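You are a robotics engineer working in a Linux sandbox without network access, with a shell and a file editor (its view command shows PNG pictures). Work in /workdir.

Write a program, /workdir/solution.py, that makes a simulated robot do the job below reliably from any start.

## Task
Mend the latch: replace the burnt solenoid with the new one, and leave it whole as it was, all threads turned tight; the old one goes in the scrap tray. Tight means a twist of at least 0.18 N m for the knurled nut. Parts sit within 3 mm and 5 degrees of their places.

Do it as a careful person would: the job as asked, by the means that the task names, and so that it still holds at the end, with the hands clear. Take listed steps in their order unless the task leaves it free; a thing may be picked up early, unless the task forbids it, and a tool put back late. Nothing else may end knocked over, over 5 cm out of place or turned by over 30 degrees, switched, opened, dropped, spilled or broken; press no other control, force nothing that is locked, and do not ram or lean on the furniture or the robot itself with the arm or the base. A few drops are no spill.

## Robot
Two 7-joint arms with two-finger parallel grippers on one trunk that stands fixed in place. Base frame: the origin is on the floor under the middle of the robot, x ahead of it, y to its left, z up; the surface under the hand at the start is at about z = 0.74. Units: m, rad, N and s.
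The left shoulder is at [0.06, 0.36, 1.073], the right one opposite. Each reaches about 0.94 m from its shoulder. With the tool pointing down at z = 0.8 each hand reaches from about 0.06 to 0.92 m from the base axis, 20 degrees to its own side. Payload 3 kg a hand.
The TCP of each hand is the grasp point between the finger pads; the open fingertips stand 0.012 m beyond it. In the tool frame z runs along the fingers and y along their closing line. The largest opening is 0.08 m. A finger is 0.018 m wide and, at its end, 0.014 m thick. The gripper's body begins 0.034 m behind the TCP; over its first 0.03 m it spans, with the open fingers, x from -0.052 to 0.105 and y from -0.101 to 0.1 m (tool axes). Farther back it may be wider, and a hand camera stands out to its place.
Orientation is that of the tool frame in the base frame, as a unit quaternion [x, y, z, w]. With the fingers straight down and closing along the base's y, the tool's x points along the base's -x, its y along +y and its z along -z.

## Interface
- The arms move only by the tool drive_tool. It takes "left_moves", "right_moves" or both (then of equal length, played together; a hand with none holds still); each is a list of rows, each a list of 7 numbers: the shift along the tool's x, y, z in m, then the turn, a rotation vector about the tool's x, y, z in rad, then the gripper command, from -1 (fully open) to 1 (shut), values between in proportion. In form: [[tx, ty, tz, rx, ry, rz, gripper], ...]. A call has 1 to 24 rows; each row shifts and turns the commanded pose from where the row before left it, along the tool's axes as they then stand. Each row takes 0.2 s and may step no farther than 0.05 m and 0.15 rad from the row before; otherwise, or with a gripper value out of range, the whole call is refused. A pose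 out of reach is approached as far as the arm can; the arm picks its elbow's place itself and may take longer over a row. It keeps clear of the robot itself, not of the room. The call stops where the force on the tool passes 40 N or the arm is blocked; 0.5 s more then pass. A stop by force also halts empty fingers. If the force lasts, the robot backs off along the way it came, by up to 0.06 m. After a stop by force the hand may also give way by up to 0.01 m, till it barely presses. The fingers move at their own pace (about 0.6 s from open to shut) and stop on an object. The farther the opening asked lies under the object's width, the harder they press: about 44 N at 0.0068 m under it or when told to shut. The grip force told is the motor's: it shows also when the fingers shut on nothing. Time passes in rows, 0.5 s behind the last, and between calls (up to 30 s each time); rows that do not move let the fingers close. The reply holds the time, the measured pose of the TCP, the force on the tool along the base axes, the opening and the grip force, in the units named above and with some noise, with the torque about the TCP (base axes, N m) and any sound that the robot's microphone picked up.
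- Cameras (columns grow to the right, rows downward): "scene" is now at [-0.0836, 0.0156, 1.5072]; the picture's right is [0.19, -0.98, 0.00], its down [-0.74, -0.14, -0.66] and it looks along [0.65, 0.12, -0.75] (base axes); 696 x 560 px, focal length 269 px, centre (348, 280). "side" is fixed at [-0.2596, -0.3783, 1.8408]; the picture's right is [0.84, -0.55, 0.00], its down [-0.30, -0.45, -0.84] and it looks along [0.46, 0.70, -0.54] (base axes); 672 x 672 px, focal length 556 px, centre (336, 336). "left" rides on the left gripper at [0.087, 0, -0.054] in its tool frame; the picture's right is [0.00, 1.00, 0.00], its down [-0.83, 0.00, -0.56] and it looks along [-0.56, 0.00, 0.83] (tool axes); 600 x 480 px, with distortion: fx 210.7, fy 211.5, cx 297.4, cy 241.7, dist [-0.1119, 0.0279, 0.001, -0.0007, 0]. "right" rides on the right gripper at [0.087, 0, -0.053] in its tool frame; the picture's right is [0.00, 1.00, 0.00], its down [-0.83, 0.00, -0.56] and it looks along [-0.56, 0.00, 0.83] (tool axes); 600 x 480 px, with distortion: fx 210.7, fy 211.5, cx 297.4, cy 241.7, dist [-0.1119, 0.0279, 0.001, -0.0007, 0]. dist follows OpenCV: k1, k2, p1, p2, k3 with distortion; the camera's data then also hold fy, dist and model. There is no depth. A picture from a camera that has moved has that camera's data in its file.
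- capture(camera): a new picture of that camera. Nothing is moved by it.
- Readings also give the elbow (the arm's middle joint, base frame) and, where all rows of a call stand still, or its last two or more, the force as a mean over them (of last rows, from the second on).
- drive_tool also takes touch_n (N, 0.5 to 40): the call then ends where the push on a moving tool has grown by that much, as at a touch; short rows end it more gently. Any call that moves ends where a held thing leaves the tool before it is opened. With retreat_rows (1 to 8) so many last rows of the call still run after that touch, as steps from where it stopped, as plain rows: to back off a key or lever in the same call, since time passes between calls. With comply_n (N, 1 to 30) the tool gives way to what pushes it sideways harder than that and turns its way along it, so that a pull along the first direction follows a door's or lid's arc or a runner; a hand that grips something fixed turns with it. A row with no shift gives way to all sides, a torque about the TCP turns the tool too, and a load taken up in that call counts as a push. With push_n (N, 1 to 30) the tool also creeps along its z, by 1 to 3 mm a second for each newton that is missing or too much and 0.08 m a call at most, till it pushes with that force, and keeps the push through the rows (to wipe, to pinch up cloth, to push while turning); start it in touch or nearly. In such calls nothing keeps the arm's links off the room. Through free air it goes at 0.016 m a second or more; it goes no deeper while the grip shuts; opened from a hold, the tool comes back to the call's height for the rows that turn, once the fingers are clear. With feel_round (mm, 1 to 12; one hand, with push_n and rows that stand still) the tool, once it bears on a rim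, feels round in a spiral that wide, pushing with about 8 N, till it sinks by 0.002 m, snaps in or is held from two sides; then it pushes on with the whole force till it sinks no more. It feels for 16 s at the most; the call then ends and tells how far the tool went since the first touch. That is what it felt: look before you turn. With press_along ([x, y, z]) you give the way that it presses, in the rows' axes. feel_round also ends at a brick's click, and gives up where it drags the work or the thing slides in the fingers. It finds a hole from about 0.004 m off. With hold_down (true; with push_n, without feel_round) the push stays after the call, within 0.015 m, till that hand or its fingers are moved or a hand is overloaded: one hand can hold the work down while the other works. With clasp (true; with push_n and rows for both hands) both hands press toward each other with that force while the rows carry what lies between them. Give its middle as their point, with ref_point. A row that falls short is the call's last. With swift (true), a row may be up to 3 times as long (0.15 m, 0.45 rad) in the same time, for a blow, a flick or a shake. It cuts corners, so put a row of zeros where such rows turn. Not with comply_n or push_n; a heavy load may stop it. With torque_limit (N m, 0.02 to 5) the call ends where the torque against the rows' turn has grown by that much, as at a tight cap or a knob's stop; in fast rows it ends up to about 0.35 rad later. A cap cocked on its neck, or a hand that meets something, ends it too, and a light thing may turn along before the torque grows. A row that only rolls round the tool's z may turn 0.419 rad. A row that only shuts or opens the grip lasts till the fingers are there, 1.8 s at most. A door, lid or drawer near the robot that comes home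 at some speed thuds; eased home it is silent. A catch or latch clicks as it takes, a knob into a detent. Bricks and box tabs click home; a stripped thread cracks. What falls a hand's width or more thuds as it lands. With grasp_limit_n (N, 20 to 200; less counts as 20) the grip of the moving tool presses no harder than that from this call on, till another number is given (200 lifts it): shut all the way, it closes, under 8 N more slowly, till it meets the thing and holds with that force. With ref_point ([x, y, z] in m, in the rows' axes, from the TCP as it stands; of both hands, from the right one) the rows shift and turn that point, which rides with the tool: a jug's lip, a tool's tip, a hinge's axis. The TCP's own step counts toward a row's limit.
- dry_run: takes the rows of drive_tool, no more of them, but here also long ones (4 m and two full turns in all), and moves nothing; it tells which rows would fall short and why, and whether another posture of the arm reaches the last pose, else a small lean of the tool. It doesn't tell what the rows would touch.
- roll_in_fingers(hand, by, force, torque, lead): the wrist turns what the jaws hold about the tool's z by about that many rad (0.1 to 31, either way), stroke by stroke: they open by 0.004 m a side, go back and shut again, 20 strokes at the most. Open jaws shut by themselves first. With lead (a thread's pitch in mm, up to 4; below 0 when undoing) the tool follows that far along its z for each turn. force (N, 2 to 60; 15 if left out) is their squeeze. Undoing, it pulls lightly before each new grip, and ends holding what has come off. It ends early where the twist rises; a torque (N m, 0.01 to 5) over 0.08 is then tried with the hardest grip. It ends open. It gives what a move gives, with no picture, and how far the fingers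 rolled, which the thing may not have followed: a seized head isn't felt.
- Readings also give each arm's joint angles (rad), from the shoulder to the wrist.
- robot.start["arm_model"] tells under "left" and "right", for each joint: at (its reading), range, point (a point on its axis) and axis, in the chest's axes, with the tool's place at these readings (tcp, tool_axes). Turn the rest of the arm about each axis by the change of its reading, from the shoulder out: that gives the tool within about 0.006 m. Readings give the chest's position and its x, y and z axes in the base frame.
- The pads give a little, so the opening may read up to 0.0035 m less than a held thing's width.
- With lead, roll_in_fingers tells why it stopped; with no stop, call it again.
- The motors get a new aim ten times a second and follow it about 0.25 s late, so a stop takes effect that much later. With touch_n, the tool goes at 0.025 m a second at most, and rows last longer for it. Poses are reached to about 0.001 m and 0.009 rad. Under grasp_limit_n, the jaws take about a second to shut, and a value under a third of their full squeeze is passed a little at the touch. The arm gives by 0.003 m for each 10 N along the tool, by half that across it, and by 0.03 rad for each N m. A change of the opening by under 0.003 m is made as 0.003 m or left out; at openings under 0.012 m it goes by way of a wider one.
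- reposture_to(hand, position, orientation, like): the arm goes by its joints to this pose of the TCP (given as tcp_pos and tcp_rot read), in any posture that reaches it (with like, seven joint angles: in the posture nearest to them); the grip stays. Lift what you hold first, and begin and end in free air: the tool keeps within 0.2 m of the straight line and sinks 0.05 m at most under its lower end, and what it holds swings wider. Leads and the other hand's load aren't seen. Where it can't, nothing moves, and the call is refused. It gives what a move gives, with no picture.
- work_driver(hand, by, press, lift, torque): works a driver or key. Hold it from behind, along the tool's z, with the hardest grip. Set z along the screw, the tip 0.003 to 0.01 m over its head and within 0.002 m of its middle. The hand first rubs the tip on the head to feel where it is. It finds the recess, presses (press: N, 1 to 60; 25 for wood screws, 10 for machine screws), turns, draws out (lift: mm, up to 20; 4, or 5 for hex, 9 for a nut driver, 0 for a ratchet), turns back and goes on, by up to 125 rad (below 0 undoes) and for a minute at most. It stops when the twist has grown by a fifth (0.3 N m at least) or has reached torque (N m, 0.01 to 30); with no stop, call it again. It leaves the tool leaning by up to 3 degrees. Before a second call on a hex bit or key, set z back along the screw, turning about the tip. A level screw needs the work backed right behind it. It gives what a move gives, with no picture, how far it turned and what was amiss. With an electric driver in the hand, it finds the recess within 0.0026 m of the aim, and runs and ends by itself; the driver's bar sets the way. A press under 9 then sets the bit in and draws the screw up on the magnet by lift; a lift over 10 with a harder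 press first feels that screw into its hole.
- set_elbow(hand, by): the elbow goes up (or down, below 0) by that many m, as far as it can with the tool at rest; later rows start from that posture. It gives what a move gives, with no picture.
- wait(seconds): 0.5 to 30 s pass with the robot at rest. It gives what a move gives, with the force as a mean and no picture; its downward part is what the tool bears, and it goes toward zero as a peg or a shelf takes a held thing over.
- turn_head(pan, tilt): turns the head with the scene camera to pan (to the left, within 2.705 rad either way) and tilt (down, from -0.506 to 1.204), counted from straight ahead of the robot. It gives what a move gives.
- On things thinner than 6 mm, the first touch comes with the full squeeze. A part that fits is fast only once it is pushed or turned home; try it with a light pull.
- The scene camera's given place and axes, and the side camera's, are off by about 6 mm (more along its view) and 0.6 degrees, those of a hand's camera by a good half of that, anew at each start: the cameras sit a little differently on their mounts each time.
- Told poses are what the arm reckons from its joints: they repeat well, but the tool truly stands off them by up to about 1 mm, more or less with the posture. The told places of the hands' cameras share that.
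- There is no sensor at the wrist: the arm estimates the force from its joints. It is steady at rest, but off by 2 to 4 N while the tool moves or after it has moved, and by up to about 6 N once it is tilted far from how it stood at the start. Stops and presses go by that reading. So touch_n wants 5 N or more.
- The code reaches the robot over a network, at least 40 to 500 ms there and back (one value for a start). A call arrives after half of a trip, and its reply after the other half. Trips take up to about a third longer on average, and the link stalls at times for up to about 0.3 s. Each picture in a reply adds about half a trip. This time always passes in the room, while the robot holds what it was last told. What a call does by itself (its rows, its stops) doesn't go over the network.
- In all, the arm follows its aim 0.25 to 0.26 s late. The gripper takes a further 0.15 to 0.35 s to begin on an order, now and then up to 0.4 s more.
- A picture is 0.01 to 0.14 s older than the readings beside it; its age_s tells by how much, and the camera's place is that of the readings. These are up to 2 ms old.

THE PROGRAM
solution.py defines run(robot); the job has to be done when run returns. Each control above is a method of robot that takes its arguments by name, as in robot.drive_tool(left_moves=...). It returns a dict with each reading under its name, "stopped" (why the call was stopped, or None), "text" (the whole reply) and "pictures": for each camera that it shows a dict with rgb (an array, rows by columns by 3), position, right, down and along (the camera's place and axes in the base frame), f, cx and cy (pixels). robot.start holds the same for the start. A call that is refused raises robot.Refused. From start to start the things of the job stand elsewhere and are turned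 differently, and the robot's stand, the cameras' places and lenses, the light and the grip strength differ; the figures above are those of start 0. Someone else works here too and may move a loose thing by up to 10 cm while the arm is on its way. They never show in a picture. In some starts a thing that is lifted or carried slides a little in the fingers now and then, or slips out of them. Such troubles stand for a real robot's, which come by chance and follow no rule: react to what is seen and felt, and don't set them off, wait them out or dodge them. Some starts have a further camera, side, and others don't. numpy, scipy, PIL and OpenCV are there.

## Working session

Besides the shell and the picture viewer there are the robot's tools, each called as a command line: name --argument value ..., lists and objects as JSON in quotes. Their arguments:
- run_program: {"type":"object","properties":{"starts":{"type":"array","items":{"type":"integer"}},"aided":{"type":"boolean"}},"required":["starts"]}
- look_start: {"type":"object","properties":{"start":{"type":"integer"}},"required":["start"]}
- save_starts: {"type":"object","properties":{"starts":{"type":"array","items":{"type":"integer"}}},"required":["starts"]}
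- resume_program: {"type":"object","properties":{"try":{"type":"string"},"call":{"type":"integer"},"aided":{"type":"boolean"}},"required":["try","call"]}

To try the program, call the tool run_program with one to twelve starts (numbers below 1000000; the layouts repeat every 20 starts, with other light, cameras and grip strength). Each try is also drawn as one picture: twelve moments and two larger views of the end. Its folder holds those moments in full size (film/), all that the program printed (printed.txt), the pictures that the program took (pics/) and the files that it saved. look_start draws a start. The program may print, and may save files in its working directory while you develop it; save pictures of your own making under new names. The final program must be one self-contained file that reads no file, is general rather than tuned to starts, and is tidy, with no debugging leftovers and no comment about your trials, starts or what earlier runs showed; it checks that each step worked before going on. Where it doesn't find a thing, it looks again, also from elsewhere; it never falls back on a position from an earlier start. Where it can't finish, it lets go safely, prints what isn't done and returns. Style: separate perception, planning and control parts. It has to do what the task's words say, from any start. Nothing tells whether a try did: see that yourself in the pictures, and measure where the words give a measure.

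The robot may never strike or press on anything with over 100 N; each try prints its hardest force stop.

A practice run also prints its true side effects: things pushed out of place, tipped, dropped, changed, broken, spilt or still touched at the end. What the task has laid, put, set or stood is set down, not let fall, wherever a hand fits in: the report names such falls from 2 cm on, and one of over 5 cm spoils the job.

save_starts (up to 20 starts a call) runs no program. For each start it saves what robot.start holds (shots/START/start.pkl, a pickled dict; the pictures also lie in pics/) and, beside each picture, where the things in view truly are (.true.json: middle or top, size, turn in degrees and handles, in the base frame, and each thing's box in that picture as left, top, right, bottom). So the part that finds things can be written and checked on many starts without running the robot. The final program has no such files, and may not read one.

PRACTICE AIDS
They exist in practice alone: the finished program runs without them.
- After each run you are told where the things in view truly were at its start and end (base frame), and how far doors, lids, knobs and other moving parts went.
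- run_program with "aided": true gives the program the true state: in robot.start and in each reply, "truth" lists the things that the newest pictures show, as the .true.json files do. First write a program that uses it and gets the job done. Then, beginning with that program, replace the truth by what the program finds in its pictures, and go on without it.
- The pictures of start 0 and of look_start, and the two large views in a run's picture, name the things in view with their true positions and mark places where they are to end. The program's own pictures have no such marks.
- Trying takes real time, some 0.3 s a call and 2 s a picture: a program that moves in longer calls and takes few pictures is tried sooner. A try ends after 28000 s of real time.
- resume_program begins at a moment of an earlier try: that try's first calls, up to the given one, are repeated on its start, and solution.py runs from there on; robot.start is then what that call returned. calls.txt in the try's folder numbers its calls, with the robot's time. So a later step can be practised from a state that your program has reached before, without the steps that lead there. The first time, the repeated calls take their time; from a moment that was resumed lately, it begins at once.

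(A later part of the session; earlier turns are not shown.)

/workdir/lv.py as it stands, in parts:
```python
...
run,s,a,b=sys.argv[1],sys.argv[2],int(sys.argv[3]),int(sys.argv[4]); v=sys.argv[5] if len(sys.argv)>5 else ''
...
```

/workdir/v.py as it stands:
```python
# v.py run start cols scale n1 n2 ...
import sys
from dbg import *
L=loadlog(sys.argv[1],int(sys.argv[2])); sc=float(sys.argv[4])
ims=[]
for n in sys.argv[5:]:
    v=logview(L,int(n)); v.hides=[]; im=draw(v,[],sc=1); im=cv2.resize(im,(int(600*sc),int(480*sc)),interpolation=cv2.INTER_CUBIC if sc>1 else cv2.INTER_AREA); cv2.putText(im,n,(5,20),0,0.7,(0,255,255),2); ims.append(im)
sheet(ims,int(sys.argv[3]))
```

run_program --starts '[112,113,114,115,116,117,118,119]' --aided true

```text
start 112: the program ran to its end; ended at 2272 s after 1234 calls; force stops 0; side effects: none; picture: runs/028_start112/film.png
truly, at the start (base frame, m): solenoid middle [0.341, -0.153, 0.752], turned -22.0 degrees; latch cover middle [0.398, 0.001, 0.769], turned -90.0 degrees; knurled nut middle [0.398, 0.001, 0.793], turned -90.0 degrees; scrap tray top [0.473, 0.152, 0.744], turned -32.0 degrees; scrap tray middle [0.473, 0.152, 0.752], turned -32.0 degrees; leaflet middle [0.765, -0.059, 0.873], turned -79.0 degrees
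truly, at the end (base frame, m): solenoid middle [0.341, -0.153, 0.752], turned -22.0 degrees; latch cover middle [0.516, -0.104, 0.756], turned -111.0 degrees; knurled nut middle [0.591, -0.004, 0.748], turned 94.0 degrees; burnt solenoid middle [0.496, 0.026, 0.752], turned -77.0 degrees; scrap tray top [0.473, 0.152, 0.744], turned -32.0 degrees; scrap tray middle [0.473, 0.152, 0.752], turned -32.0 degrees; leaflet middle [0.765, -0.059, 0.873], turned -79.0 degrees
the burnt solenoid is nowhere to be seen; trying again
the burnt solenoid is nowhere to be seen; trying again
the burnt solenoid is nowhere to be seen; trying again
the burnt solenoid is nowhere to be seen; trying again
the burnt solenoid is nowhere to be seen; trying again
the burnt solenoid is nowhere to be seen; trying again
the burnt solenoid is nowhere to be seen; giving up
Stopped: the burnt solenoid is nowhere to be seen. Not done: put the b

start 113: the program ran to its end; ended at 1376 s after 778 calls; force stops 0; side effects: none; picture: runs/028_start113/film.png
truly, at the start (base frame, m): solenoid middle [0.462, -0.208, 0.752], turned 60.0 degrees; latch cover middle [0.498, 0.051, 0.769], turned -90.0 degrees; knurled nut middle [0.498, 0.051, 0.793], turned -90.0 degrees; scrap tray top [0.508, 0.24, 0.744], turned -4.0 degrees; scrap tray middle [0.508, 0.24, 0.752], turned -4.0 degrees; leaflet middle [0.841, 0.06, 0.873], turned -82.0 degrees; orange t-shirt middle [0.497, -0.456, 0.763], its own corners (two of the hem, then the upper outer ends) [[0.408, -0.476, 0.742], [0.478, -0.535, 0.755], [0.552, -0.544, 0.751], [0.462, -0.355, 0.741]], the middle of its top edge [0.604, -0.489, 0.754], 24% lying open
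truly, at the end (base frame, m): solenoid middle [0.498, 0.019, 0.765], turned -91.0 degrees; latch cover middle [0.498, 0.051, 0.769], turned -90.0 degrees; knurled nut middle [0.498, 0.051, 0.793], turned -134.0 degrees; burnt solenoid middle [0.505, 0.244, 0.756], turned -59.0 degrees; scrap tray top [0.508, 0.24, 0.744], turned -4.0 degrees; orange t-shirt middle [0.497, -0.456, 0.763], its own corners (two of the hem, then the upper outer ends) [[0.408, -0.476, 0.742], [0.478, -0.535, 0.755], [0.552, -0.544, 0.751], [0.462, -0.355, 0.741]], the middle of its top edge [0.604, -0.489, 0.754], 24% lying open; scrap tray middle [0.508, 0.24, 0.752], turned -4.0 degrees
the new solenoid did not come to rest where it should; trying again
the left hand fell short; trying again
The latch is mended, and the burnt solenoid lies in the scrap tray.

start 114: the program ran to its end; ended at 755 s after 392 calls; force stops 1, the hardest at 40 N; side effects: none; picture: runs/028_start114/film.png
truly, at the start (base frame, m): solenoid middle [0.624, 0.02, 0.752], turned 111.0 degrees; latch cover middle [0.548, -0.049, 0.769], turned -90.0 degrees; knurled nut middle [0.548, -0.049, 0.793], turned -90.0 degrees; scrap tray top [0.568, 0.135, 0.744], turned -20.0 degrees; scrap tray middle [0.568, 0.135, 0.752], turned -20.0 degrees; leaflet middle [0.829, -0.134, 0.873], turned -83.0 degrees
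truly, at the end (base frame, m): solenoid middle [0.548, -0.081, 0.765], turned -90.0 degrees; latch cover middle [0.548, -0.049, 0.769], turned -90.0 degrees; knurled nut middle [0.548, -0.049, 0.793], turned -174.0 degrees; burnt solenoid middle [0.563, 0.142, 0.756], turned -75.0 degrees; scrap tray top [0.568, 0.135, 0.744], turned -20.0 degrees; orange t-shirt middle [0.547, -0.556, 0.763], its own corners (two of the hem, then the upper outer ends) [[0.458, -0.576, 0.742], [0.528, -0.635, 0.755], [0.602, -0.644, 0.751], [0.512, -0.455, 0.741]], the middle of its top edge [0.654, -0.589, 0.754], 24% lying open
The latch is mended, and the burnt solenoid lies in the scrap tray.

start 115: the program ran to its end; ended at 1012 s after 515 calls; force stops 0; side effects: none; picture: runs/028_start115/film.png
truly, at the start (base frame, m): solenoid middle [0.602, -0.112, 0.752], turned -116.0 degrees; latch cover middle [0.448, -0.049, 0.769], turned -90.0 degrees; knurled nut middle [0.448, -0.049, 0.793], turned -90.0 degrees; scrap tray top [0.419, 0.121, 0.744], turned -31.0 degrees; scrap tray middle [0.419, 0.121, 0.752], turned -31.0 degrees; orange t-shirt middle [0.447, -0.556, 0.763], its own corners (two of the hem, then the upper outer ends) [[0.358, -0.576, 0.742], [0.428, -0.635, 0.755], [0.502, -0.644, 0.751], [0.412, -0.455, 0.741]], the middle of its top edge [0.554, -0.589, 0.754], 24% lying open; leaflet middle [0.792, -0.112, 0.873], turned -81.0 degrees
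truly, at the end (base frame, m): solenoid middle [0.448, -0.081, 0.765], turned -90.0 degrees; latch cover middle [0.448, -0.049, 0.769], turned -90.0 degrees; knurled nut middle [0.448, -0.049, 0.793], turned 149.0 degrees; burnt solenoid middle [0.42, 0.131, 0.756], turned -83.0 degrees; scrap tray top [0.42, 0.125, 0.744], turned -28.0 degrees; orange t-shirt middle [0.447, -0.556, 0.763], its own corners (two of the hem, then the upper outer ends) [[0.358, -0.576, 0.742], [0.428, -0.635, 0.755], [0.502, -0.644, 0.751], [0.412, -0.455, 0.741]], the middle of its top edge [0.554, -0.589, 0.754], 24% lying open; scrap tray middle [0.42, 0.125, 0.752], turned -28.0 degrees
The latch is mended, and the burnt solenoid lies in the scrap tray.

start 116: the program ran to its end; ended at 1404 s after 677 calls; force stops 0; side effects: none; picture: runs/028_start116/film.png
truly, at the start (base frame, m): solenoid middle [0.443, -0.136, 0.752], turned 105.0 degrees; latch cover middle [0.448, 0.001, 0.769], turned -90.0 degrees; knurled nut middle [0.448, 0.001, 0.793], turned -90.0 degrees; scrap tray top [0.408, 0.146, 0.744], turned -2.0 degrees; leaflet middle [0.766, 0.011, 0.873], turned -82.0 degrees; scrap tray middle [0.408, 0.146, 0.752], turned -2.0 degrees; orange t-shirt middle [0.447, -0.506, 0.763], its own corners (two of the hem, then the upper outer ends) [[0.358, -0.526, 0.742], [0.428, -0.585, 0.755], [0.502, -0.594, 0.751], [0.412, -0.405, 0.741]], the middle of its top edge [0.554, -0.539, 0.754], 24% lying open
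truly, at the end (base frame, m): solenoid middle [0.448, -0.031, 0.765], turned -90.0 degrees; latch cover middle [0.448, 0.002, 0.769], turned -90.0 degrees; knurled nut middle [0.448, 0.001, 0.793], turned 159.0 degrees; burnt solenoid middle [0.41, 0.14, 0.756], turned 122.0 degrees; scrap tray top [0.408, 0.146, 0.744], turned -2.0 degrees; orange t-shirt middle [0.447, -0.506, 0.763], its own corners (two of the hem, then the upper outer ends) [[0.358, -0.526, 0.742], [0.428, -0.585, 0.755], [0.502, -0.594, 0.751], [0.412, -0.405, 0.741]], the middle of its top edge [0.554, -0.539, 0.754], 24% lying open; scrap tray middle [0.408, 0.146, 0.752], turned -2.0 degrees
the hand met something on its way to the burnt solenoid; trying again
The latch is mended, and the burnt solenoid lies in the scrap tray.

start 117: the program ran to its end; ended at 510 s after 272 calls; force stops 0; side effects: none; picture: runs/028_start117/film.png
truly, at the start (base frame, m): solenoid middle [0.36, 0.056, 0.752], turned -108.0 degrees; latch cover middle [0.448, 0.051, 0.769], turned -90.0 degrees; knurled nut middle [0.448, 0.051, 0.793], turned -90.0 degrees; scrap tray top [0.5, 0.201, 0.744], turned -19.0 degrees; leaflet middle [0.784, -0.059, 0.873], turned -74.0 degrees; scrap tray middle [0.5, 0.201, 0.752], turned -19.0 degrees; orange t-shirt middle [0.447, -0.456, 0.763], its own corners (two of the hem, then the upper outer ends) [[0.358, -0.476, 0.742], [0.428, -0.535, 0.755], [0.502, -0.544, 0.751], [0.412, -0.355, 0.741]], the middle of its top edge [0.554, -0.489, 0.754], 24% lying open
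truly, at the end (base frame, m): solenoid middle [0.36, 0.056, 0.752], turned -108.0 degrees; latch cover middle [0.522, -0.099, 0.756], turned -113.0 degrees; knurled nut middle [0.538, 0.066, 0.748], turned -20.0 degrees; burnt solenoid middle [0.495, 0.137, 0.761], turned -6.0 degrees; scrap tray top [0.5, 0.202, 0.744], turned -19.0 degrees; scrap tray middle [0.5, 0.202, 0.752], turned -19.0 degrees; leaflet middle [0.784, -0.059, 0.873], turned -74.0 degrees
the fingers have no room at the burnt solenoid; trying again
the fingers have no room at the burnt solenoid; trying again
the fingers have no room at the burnt solenoid; trying again
the fingers have no room at the burnt solenoid; trying again
the fingers have no room at the burnt solenoid; trying again
the fingers have no room at the burnt solenoid; trying again
the fingers have no room at the burnt solenoid; giving up
Stopped: the fingers have no room at the burnt solenoid. Not done: put

start 118: the program ran to its end; ended at 1671 s after 966 calls; force stops 0; side effects: none; picture: runs/028_start118/film.png
truly, at the start (base frame, m): solenoid middle [0.542, 0.041, 0.752], turned -81.0 degrees; latch cover middle [0.448, 0.001, 0.769], turned -90.0 degrees; knurled nut middle [0.448, 0.001, 0.793], turned -90.0 degrees; scrap tray top [0.413, 0.155, 0.744], turned 13.0 degrees; leaflet middle [0.722, -0.031, 0.873], turned -104.0 degrees; scrap tray middle [0.413, 0.155, 0.752], turned 13.0 degrees
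truly, at the end (base frame, m): solenoid middle [0.542, 0.041, 0.752], turned -81.0 degrees; latch cover middle [0.438, -0.031, 0.776], turned -91.0 degrees; knurled nut middle [0.448, -0.149, 0.748], turned 156.0 degrees; burnt solenoid middle [0.448, -0.031, 0.765], turned -90.0 degrees; scrap tray top [0.413, 0.155, 0.744], turned 13.0 degrees; leaflet middle [0.731, -0.031, 0.873], turned -104.0 degrees; scrap tray middle [0.413, 0.155, 0.752], turned 13.0 degrees
the cover is nowhere to be seen; trying again
the cover is nowhere to be seen; trying again
the cover is nowhere to be seen; trying again
the cover is nowhere to be seen; trying again
the cover is nowhere to be seen; trying again
the cover is nowhere to be seen; trying again
the cover is nowhere to be seen; giving up
Stopped: the cover is nowhere to be seen. Not done: take the cover off

start 119: the program ran to its end; ended at 1196 s after 679 calls; force stops 0; side effects: none; picture: runs/028_start119/film.png
truly, at the start (base frame, m): solenoid middle [0.335, -0.211, 0.752], turned 121.0 degrees; latch cover middle [0.398, 0.051, 0.769], turned -90.0 degrees; knurled nut middle [0.398, 0.051, 0.793], turned -90.0 degrees; scrap tray top [0.327, 0.202, 0.744], turned -7.0 degrees; leaflet middle [0.744, 0.063, 0.873], turned -75.0 degrees; scrap tray middle [0.327, 0.202, 0.752], turned -7.0 degrees; orange t-shirt middle [0.397, -0.456, 0.763], its own corners (two of the hem, then the upper outer ends) [[0.308, -0.476, 0.742], [0.378, -0.535, 0.755], [0.452, -0.544, 0.751], [0.362, -0.355, 0.741]], the middle of its top edge [0.504, -0.489, 0.754], 24% lying open
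truly, at the end (base frame, m): solenoid middle [0.398, 0.019, 0.765], turned -90.0 degrees; latch cover middle [0.398, 0.051, 0.769], turned -90.0 degrees; knurled nut middle [0.398, 0.051, 0.793], turned -47.0 degrees; burnt solenoid middle [0.324, 0.207, 0.756], turned -63.0 degrees; scrap tray top [0.327, 0.203, 0.744], turned -7.0 degrees; orange t-shirt middle [0.397, -0.456, 0.763], its own corners (two of the hem, then the upper outer ends) [[0.308, -0.476, 0.742], [0.378, -0.535, 0.755], [0.452, -0.544, 0.751], [0.362, -0.355, 0.741]], the middle of its top edge [0.504, -0.489, 0.754], 24% lying open; scrap tray middle [0.327, 0.203, 0.752], turned -7.0 degrees
the fingers did not close on the cover; trying again
The latch is mended, and the burnt solenoid lies in the scrap tray.
```

```bash
cd /workdir && ls runs | tail -8 && python3 lv.py 028 112 0 330 p | awk '/INJECT burnt/{n++} n>=1' | grep -v "^ fit \|colour_share" | head -40 | cut -c1-150
```

```text
028_start112
028_start113
028_start114
028_start115
028_start116
028_start117
028_start118
028_start119
INJECT burnt solenoid [ 20. -23. 74.]
#148 l 1 [0.4194,0.0212,0.8262] [-0.3,0.0,-89.4] o 0.0324 0.2 
 TRUTH {'burnt s': ([0.496,0.026,0.752],-77,180)}
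#149 l 1 G [0.4194,0.0212,0.8262] [-0.3,0.0,-89.4] o 0.0 27.3 
!! scrap_old the burnt solenoid has slipped out
>> let_go
#151 l 1 [0.4194,0.0212,0.8262] [-0.3,0.0,-89.4] o 0.0 28.3 
#152 l 1 [0.4194,0.0212,0.8262] [-0.3,0.0,-89.4] o 0.0119 0.0 
#153 l 2 [0.4194,0.0211,0.8504] [-0.7,-0.1,-89.4] o 0.0119 0.1 
>> scrap_old
>> look_in_tray
#154 l 1 [0.4193,0.0212,0.8501] [-0.8,-0.2,-89.4] o 0.0799 0.2 
#155 l 16 [0.4733,0.1519,0.8472] [0.1,-0.2,152.9] o 0.0799 0.0 
 filled False
>> locate burnt solenoid
#157 r 1 [0.3599,-0.4,1.08] [-0.0,-0.2,0.2] o 0.0799 0.2 
#158 l 13 [0.4174,0.2756,0.963] [-0.1,-0.2,-103.5] o 0.0799 0.0 
#159 l 13 [0.3623,0.4003,1.0794] [-0.1,0.1,-0.2] o 0.0799 0.0 
#160 repos l [0.3605,0.4001,1.0803] [-0.1,0.0,0.2] o 0.0799 0.2 
#161 r 14 [0.4171,0.0215,0.8882] [-0.2,-0.1,-43.0] o 0.0799 0.0 
#163 r 5 [0.4174,0.0214,0.8884] [0.0,0.0,47.1] o 0.0799 0.0 
#165 r 5 [0.417,0.0216,0.8887] [-0.1,0.2,137.1] o 0.0799 0.1 
#167 r 5 [0.4171,0.0212,0.8885] [0.1,-0.0,-132.8] o 0.0799 0.0 
#169 set_e r [0.4172,0.0213,0.8885] [-0.0,-0.1,-133.0] o 0.0799 0.1 
 spots [[0.489,0.016,0.75],[0.399,0.001,0.76],[0.429,0.116,0.76],[0.409,0.161,0.79]]
 rough_pose [0.489 0.016 0.75 ] 0.08
 fitted [496.3,21.3,766.8][180,0,100] -> [496.6,20.7,764.8][178.8,4.8,99.7] sup 1.00
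 fitted [495.1,21.5,766.7][174.6,2,99.9] -> [496.5,20.8,764.9][178.8,4.9,99.6] sup 1.00
 rough_pose [0.399 0.001 0.76 ] 0.00
 fitted [404.5,-16.2,733.6][-90,0,25] -> [404.5,-16.2,733.6][-90,0,25] sup 0.00
 fitted [405.1,-13.4,740.4][-128.7,26,15.7] -> [405.1,-13.4,740.4][-128.7,26,15.7] sup 0.00
 rough_pose [0.429 0.116 0.76 ] -1.00
 fitted [458.7,162.6,762.8][-7.4,-90,0] -> [445.8,155.4,763.9][-41.2,-61.4,50.6] sup 0.15
 fitted [456.3,161.1,769.5][139.5,-43.2,-146.8] -> [463.8,150.5,765.1][155.8,-40.5,-152.9] sup 0.14
 rough_pose [0.409 0.161 0.79 ] 0.00
 fitted [422.1,196.6,802][-90,0,79.5] -> [422.1,196.6,802][-90,0,79.5] sup 0.00
 fitted [421.5,197.6,806.2][-112.3,23.1,74.9] -> [421.5,197.6,806.2][-112.3,23.1,74.9] sup 0.00
 find burnt solenoid None
#170 r 4 [0.3944,0.0016,0.9951] [-0.3,0.1,-132.4] o 0.0799 0.0 
#172 r 5 [0.3948,0.0011,0.9948] [0.1,-0.2,137.2] o 0.0799 0.1 
```

```bash
cd /workdir && python3 lv.py 028 118 0 190 p | awk '/INJECT cover/{n++} n>=1' | grep -v "^ fit \|colour_share" | head -30 | cut -c1-150; echo ======; python3 lv.py 028 117 0 400 p | awk '/INJECT burnt/{n++} n>=1' | grep -v "^ fit \|colour_share" | head -18 | cut -c1-150; grep -o "'burnt s': ([^)]*)" runs/028_start117/log.txt | tail -1;  grep -o "'latch c': ([^)]*)" runs/028_start118/log.txt | tail -1; grep -o "'burnt s': ([^)]*)" runs/028_start112/log.txt | tail -1
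```

```text
INJECT cover [-31. 1. 78.]
#105 r 1 [0.4444,-0.0291,0.8204] [-0.1,0.1,89.5] o 0.0596 0.0 
 TRUTH {'latch c': ([0.438,-0.031,0.776],-91,13)}
#106 r 1 G [0.4444,-0.0291,0.8204] [-0.1,0.1,89.5] o 0.0 33.8 
!! take_off the cover has slipped out
>> let_go
#108 r 1 [0.4444,-0.029,0.8204] [-0.1,0.1,89.5] o 0.0 34.2 
#109 r 1 [0.4444,-0.029,0.8204] [-0.1,0.1,89.5] o 0.0121 0.0 
#110 r 3 [0.4439,-0.0292,0.8499] [-0.2,0.1,89.5] o 0.0121 0.1 
>> take_off cover
>> locate cover
#111 r 1 [0.4438,-0.0291,0.8497] [-0.1,0.1,89.5] o 0.0799 0.0 
#112 r 18 [0.4441,-0.0291,0.918] [0.1,-0.0,-139.1] o 0.0799 0.1 
#114 r 5 [0.444,-0.0292,0.9184] [0.2,0.1,130.5] o 0.0799 0.0 
#116 r 5 [0.4437,-0.0288,0.9177] [0.0,0.1,40.4] o 0.0799 0.0 
 TRUTH {'burnt s': ([0.448,-0.031,0.765],-90,0)}
#118 r 5 [0.4441,-0.0292,0.9182] [0.0,0.0,-49.6] o 0.0799 0.0 
 spots [[0.434,-0.009,0.76]]
 rough_pose [ 0.434 -0.009 0.76 ] 0.89
 fitted [436.9,-30.4,793][-180,0,86.5] -> [439.6,-30,760.1][-11.1,-5,88.2] sup 0.85
 fitted [431.6,-32.6,791.9][161.1,-9,88] -> [440.5,-30.1,761.2][-13.6,-5,88.2] sup 0.97
 find cover None
#120 r 4 [0.4464,0.0024,0.9966] [0.1,0.0,-47.3] o 0.0799 0.0 
#122 r 5 [0.4465,0.0025,0.9962] [-0.0,-0.1,43.1] o 0.0799 0.2 
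#124 r 5 [0.4468,0.0022,0.9962] [0.0,0.0,132.9] o 0.0799 0.1 
#126 r 5 [0.4466,0.0023,0.9961] [0.0,0.1,-136.7] o 0.0799 0.2 
 spots [[0.434,-0.024,0.77],[0.624,-0.139,0.8],[0.359,0.286,0.78],[0.699,0.161,0.78]]
#128 r 5 [0.4334,-0.0238,0.8698] [0.1,0.1,-138.3] o 0.0799 0.1 
#130 r 5 [0.4335,-0.0234,0.87] [0.2,-0.2,131.7] o 0.0799 0.1 
#132 r 5 [0.4336,-0.0235,0.8694] [-0.0,0.3,41.7] o 0.0799 0.0 
======
INJECT burnt solenoid [ 90. -35. 58.]
#160 l 1 [0.4825,0.1417,0.8109] [-0.2,-0.1,-79.1] o 0.0323 0.0 
 TRUTH {'burnt s': ([0.495,0.137,0.761],-6,21),'scrap t': ([0.5,0.202,0.752],-19,0)}
#161 l 1 G [0.4824,0.1417,0.8109] [-0.2,-0.1,-79.1] o 0.0 29.2 
!! scrap_old the burnt solenoid has slipped out
>> let_go
#163 l 1 [0.4824,0.1417,0.8109] [-0.2,-0.1,-79.1] o 0.0 29.8 
#164 l 1 [0.4824,0.1417,0.8109] [-0.2,-0.1,-79.1] o 0.012 0.1 
#165 l 4 [0.4816,0.142,0.8504] [-0.2,-0.1,-79.1] o 0.012 0.0 
>> scrap_old
>> look_in_tray
#166 l 1 [0.4816,0.142,0.8503] [-0.2,-0.1,-78.7] o 0.0795 0.0 
#167 l 17 [0.4993,0.2022,0.8468] [0.0,0.0,160.4] o 0.0795 0.1 
 filled False
>> locate burnt solenoid
#169 r 1 [0.3587,-0.4001,1.0797] [-0.2,-0.2,0.2] o 0.0795 0.1 
#170 l 13 [0.4264,0.3054,0.968] [-0.2,-0.0,-95.8] o 0.0795 0.0 
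#171 l 12 [0.3599,0.4001,1.079] [-0.1,-0.1,0.5] o 0.0795 0.0 
'burnt s': ([0.495, 0.137, 0.761], -6.0, 21)
'latch c': ([0.438, -0.031, 0.776], -91.0, 13)
'burnt s': ([0.496, 0.026, 0.752], -77.0, 180)
```

```bash
cd /workdir && python3 lv.py 028 117 172 200 p | grep -v "^#" | cut -c1-150 | head -14; grep -n "capture" runs/028_start117/log.txt | awk -F'[# ]' '$2>170 && $2<185 {printf "%s ", $2}'; python3 v.py 028 112 2 0.8 162 166 && cp tmp/a.png tmp/b.png && python3 v.py 028 117 2 0.8 168 176 && python3 -c "
import cv2,numpy as np
cv2.imwrite('tmp/a.png',np.vstack([cv2.imread('tmp/b.png'),cv2.imread('tmp/a.png')]))"
```

```text
 spots [[0.507,0.137,0.76],[0.447,0.052,0.77]]
 rough_pose [0.507 0.137 0.76 ] 0.65
 fitted [497.7,125.8,759.2][90,0,166.7] -> [497.6,124.4,760.5][91.1,-18.3,171.1] sup 0.64
 fitted [497.4,127,754.3][65.1,-13.3,169.7] -> [497.6,124.4,760.4][90.9,-18.3,171.2] sup 0.65
 find burnt solenoid [495.6,136.6,748.8][0.9,-18.3,171.2]
>> pick burnt solenoid
 righting_grasp None
!! scrap_old the fingers have no room at the burnt solenoid
>> let_go
>> scrap_old
>> look_in_tray
 fit red [500.3,201,740][0,0,160.4] -> [499.8,202,740][0,0,160.5] sup 0.97
 colour_share scrap tray 0.98
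 fit red [500.1,202.4,740][0,0,157.5] -> [499.8,202,740][0,0,160.5] sup 0.97
174 176 178 180 
```

```bash
cd /workdir && cat build.sh && wc -l src/*.py && cat src/c_see3.py
```

```text
#!/bin/bash
cd /workdir
cat src/a_head.py src/b_shapes.py src/c_see.py src/c_see2.py src/c_see3.py src/d_plan.py src/e_ctrl.py src/f_job.py > core.py
if [ "$1" = final ]; then cp core.py solution.py; else cat core.py src/z_dev.py $1 > solution.py; fi
python3 -c "import solution" && wc -l core.py
    28 src/a_head.py
   202 src/b_shapes.py
   224 src/c_see.py
   220 src/c_see2.py
   132 src/c_see3.py
    26 src/collect.py
   298 src/d_plan.py
    10 src/d_plan0.py
   186 src/e_ctrl.py
   528 src/f_job.py
    10 src/x_common.py
    66 src/x_drop.py
    34 src/x_env.py
    35 src/x_slip.py
    24 src/x_stress.py
    13 src/x_torque.py
    81 src/z_dev.py
  2117 total
class Clues:
    """What a view tells for (up to 1) and against (down to -1) each of a part's solids being at a point."""

    STEP = 3      # pixels between the rays that are cast on what is known

    def __init__(self, view, part, around, bench):
        self.view = view
        coarse = tuple(view.size[::-1] // self.STEP)
        ground = view.on_level(np.indices(coarse)[::-1].reshape(2, -1).T * self.STEP + self.STEP // 2, TABLE)
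        met, share = view.first_hit(around, ground)
        foreign = (view.first_hit([bench.leaflet] + bench.heaps, ground)[0] == "other") | (bench.inset(ground) < 0)
        alike = (met == "table") & foreign | np.isin(met, ("dark", "brown")) & (part is NUT)
        self.depth, weight = (cv2.resize(values.reshape(coarse).astype(np.float32), view.size, None, 0, 0, cv2.INTER_NEAREST)
                              for values in (share * np.linalg.norm(ground - view.eye, axis=1), np.where(alike, 0.15, 1)))
        rgb = cv2.GaussianBlur(view.image, (0, 0), 0.8)
        if part.colour not in VIVID:
            weight *= np.clip(2.5 - 6.0 * rgb.min(axis=-1), 0.2, 1)
        own = {solid.colour: looks(solid.colour, rgb) for solid in part.solids if solid.colour != "steel"}
        against = np.clip(3.0 * rgb.max(axis=-1) - 0.3, 0, 1)
        coloured = np.any(list(own.values()), axis=0)
        signs = {colour: np.where(shows, weight, -against * ~coloured) for colour, shows in own.items()}
        maps = [signs.get(solid.colour, -1.0 * coloured) for solid in part.solids] + [weight * coloured]
        self.maps = np.array([cv2.GaussianBlur(np.float32(signs), (0, 0), 1.0) for signs in maps])

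    def at(self, points, solids):
        """The clues at points, and whether they are in sight."""
        pixels = self.view.pixels(points)
        columns, rows = np.moveaxis(np.clip(pixels + 0.5, 0, self.view.size - 1).astype(int), -1, 0)
        seen = self.view.shows(pixels) & (np.linalg.norm(points - self.view.eye, axis=-1) < self.depth[rows, columns] + 0.004)
        return seen * self.maps[solids, rows, columns], seen


class Study:
    """Views from several sides, searched for a part that may lie any way up."""

    CELL = 0.005

    def __init__(self, views, part, around, bench):
        self.views, self.part, self.around, self.bench = views, part, around, bench
        self.clues = [Clues(view, part, around, bench) for view in views]

    def possible(self, points):
        """Which of some points are free for a part's middle to be at."""
        free = [depth_in(body, points) < 0 for body in self.around if body[0] is not LATCH_RIM]
        return np.all(free + [points[:, 2] > TABLE + 0.004, self.bench.inset(points) > -0.03,
                              depth_in(self.bench.leaflet, points) < 0.02], axis=0)

    def spots(self, centre, reach):
        """Points where the views agree on something of the part's colour, the likeliest first."""
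        offsets = np.arange(-reach, reach, self.CELL)
        grid = np.stack(np.meshgrid(centre[0] + offsets, centre[1] + offsets, TABLE + np.arange(0.01, 0.07, 0.01)), -1)
        blur = (self.part.width / 3 / self.CELL,) * 2 + (0,)
        signs, seen = np.array([clues.at(grid, -1) for clues in self.clues]).swapaxes(0, 1)
        strength = (sum(np.sqrt(ndimage.gaussian_filter(sign, blur)) for sign in signs)
                    / np.maximum(ndimage.gaussian_filter(seen.sum(axis=0), blur), 3))
        strength[strength > 0.1] *= self.possible(grid[strength > 0.1])
        window = (int(1.5 * self.part.length / self.CELL),) * 2 + (5,)
        peaks = (strength > 0.1) & (strength == ndimage.maximum_filter(strength, window))
        merit = strength[peaks] - np.linalg.norm(grid[peaks][:, :2] - centre[:2], axis=1)
        return grid[peaks][np.argsort(-merit)]

    def agreement(self, middles, turns):
        """For the part at each of many poses: how much speaks for it, and how much could."""
        points, normals, solids = skin(self.part)
        matrices = turns.as_matrix().swapaxes(1, 2)
        points, normals = (points - (0, 0, self.part.height / 2)) @ matrices + middles[:, None], normals @ matrices
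        score = most = 0
        for clues in self.clues:
            rays = clues.view.eye - points
            facing = np.maximum(np.sum(rays * normals, axis=-1), 0) / np.linalg.norm(rays, axis=-1) ** 3
            signs, seen = clues.at(points, solids)
            score, most = score + np.sum(facing * signs, axis=1), most + np.sum(facing * seen * (solids == 0), axis=1)
        sunk = np.maximum(TABLE - 0.001 - points[..., 2].min(axis=1), 0)
        return score - 50 * most * sunk, most

    def rough_pose(self, spot):
        """The pose that agrees best with the views, bred from many about a spot, and how well it agrees."""
        rng = np.random.default_rng(0)
        quarters = Rotation.create_group("O")
        turns = Rotation.from_quat(rng.normal(size=(600, 4)))
        middles = spot + rng.normal(0, 0.1 * self.part.length, (600, 3))
        score, most = self.agreement(middles, turns)
        for keep, spread in zip(np.geomspace(50, 5, 20).astype(int), np.geomspace(1, 0.05, 20)):
            parents = np.repeat(np.argsort(-score)[:keep], 300 // keep).reshape(keep, -1)
            noise = rng.normal(0, spread, (*parents.shape, 6)) * (rng.random((*parents.shape, 6)) < 0.6)
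            flips = rng.integers(0, len(quarters), parents.shape) * (rng.random(parents.shape) < 0.2)
            noise[:, 0] = flips[:, 0] = 0
            noise, flips = noise.reshape(-1, 6), quarters[flips.ravel()] * quarters[0].inv()
            turns = turns[parents.ravel()] * Rotation.from_rotvec(0.3 * noise[:, 3:]) * flips
            middles = middles[parents.ravel()] + 0.15 * self.part.length * noise[:, :3]
            score, most = self.agreement(middles, turns)
            best = np.argmax(score.reshape(keep, -1), axis=1) + parents.shape[1] * np.arange(keep)
            turns, middles, score, most = turns[best], middles[best], score[best], most[best]
        k = np.argmax(score)
        return shift(*middles[k], *turns[k].as_rotvec()) @ shift(z=-self.part.height / 2), score[k] / max(most[k], 100)

    def find(self, centre):
        """The part's pose if the views show it near a point, else None."""
        best, pose = 1.0, None
        for spot in self.spots(centre, 0.14)[:4]:
            rough, share = self.rough_pose(spot)
            found = max(self.fitted(squared(self.part, rough)), self.fitted(rough), key=lambda trial: trial.support)
            merit = found.support + min(share, 0.7)
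            if share > 0.2 and found.support > 0.4 and merit > best and self.possible(self.part.middle(found.pose)[None])[0]:
                best, pose = merit, found.pose
            if best > 1.2:
                break
        if pose is None:
            return None
        if self.part is OLD:      # any of its sides may serve as the top
            pose = min(rolls(OLD, pose), key=lean)
        return levelled(self.part, self.right_way_up(pose))

    def fitted(self, pose):
        for spans in ((7, 5, 3), (3, 2)):
            found = fit(self.views, placed(self.part.solids, np.eye(4)), self.right_way_up(pose),
                        (0.003,) * 3 + (0.1,) * 3, self.around, spans=spans)
            pose = found.pose
        return found

    def right_way_up(self, pose):
        """Of the poses that have the same outline, the true one; the nut's gets a level y."""
        part = self.part
        if part is NUT:
            return part.turned(pose, rz=np.arctan2(pose[2, 1], pose[2, 0]))
        if part is COVER:
            return max(rolls(part, pose)[::2], key=lambda turned: hole_sign(self.views, turned))
        if part is NEW:
            return max(rolls(part, pose), key=lambda turned: plate_sign(self.views, turned, self.around))
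        return pose
```

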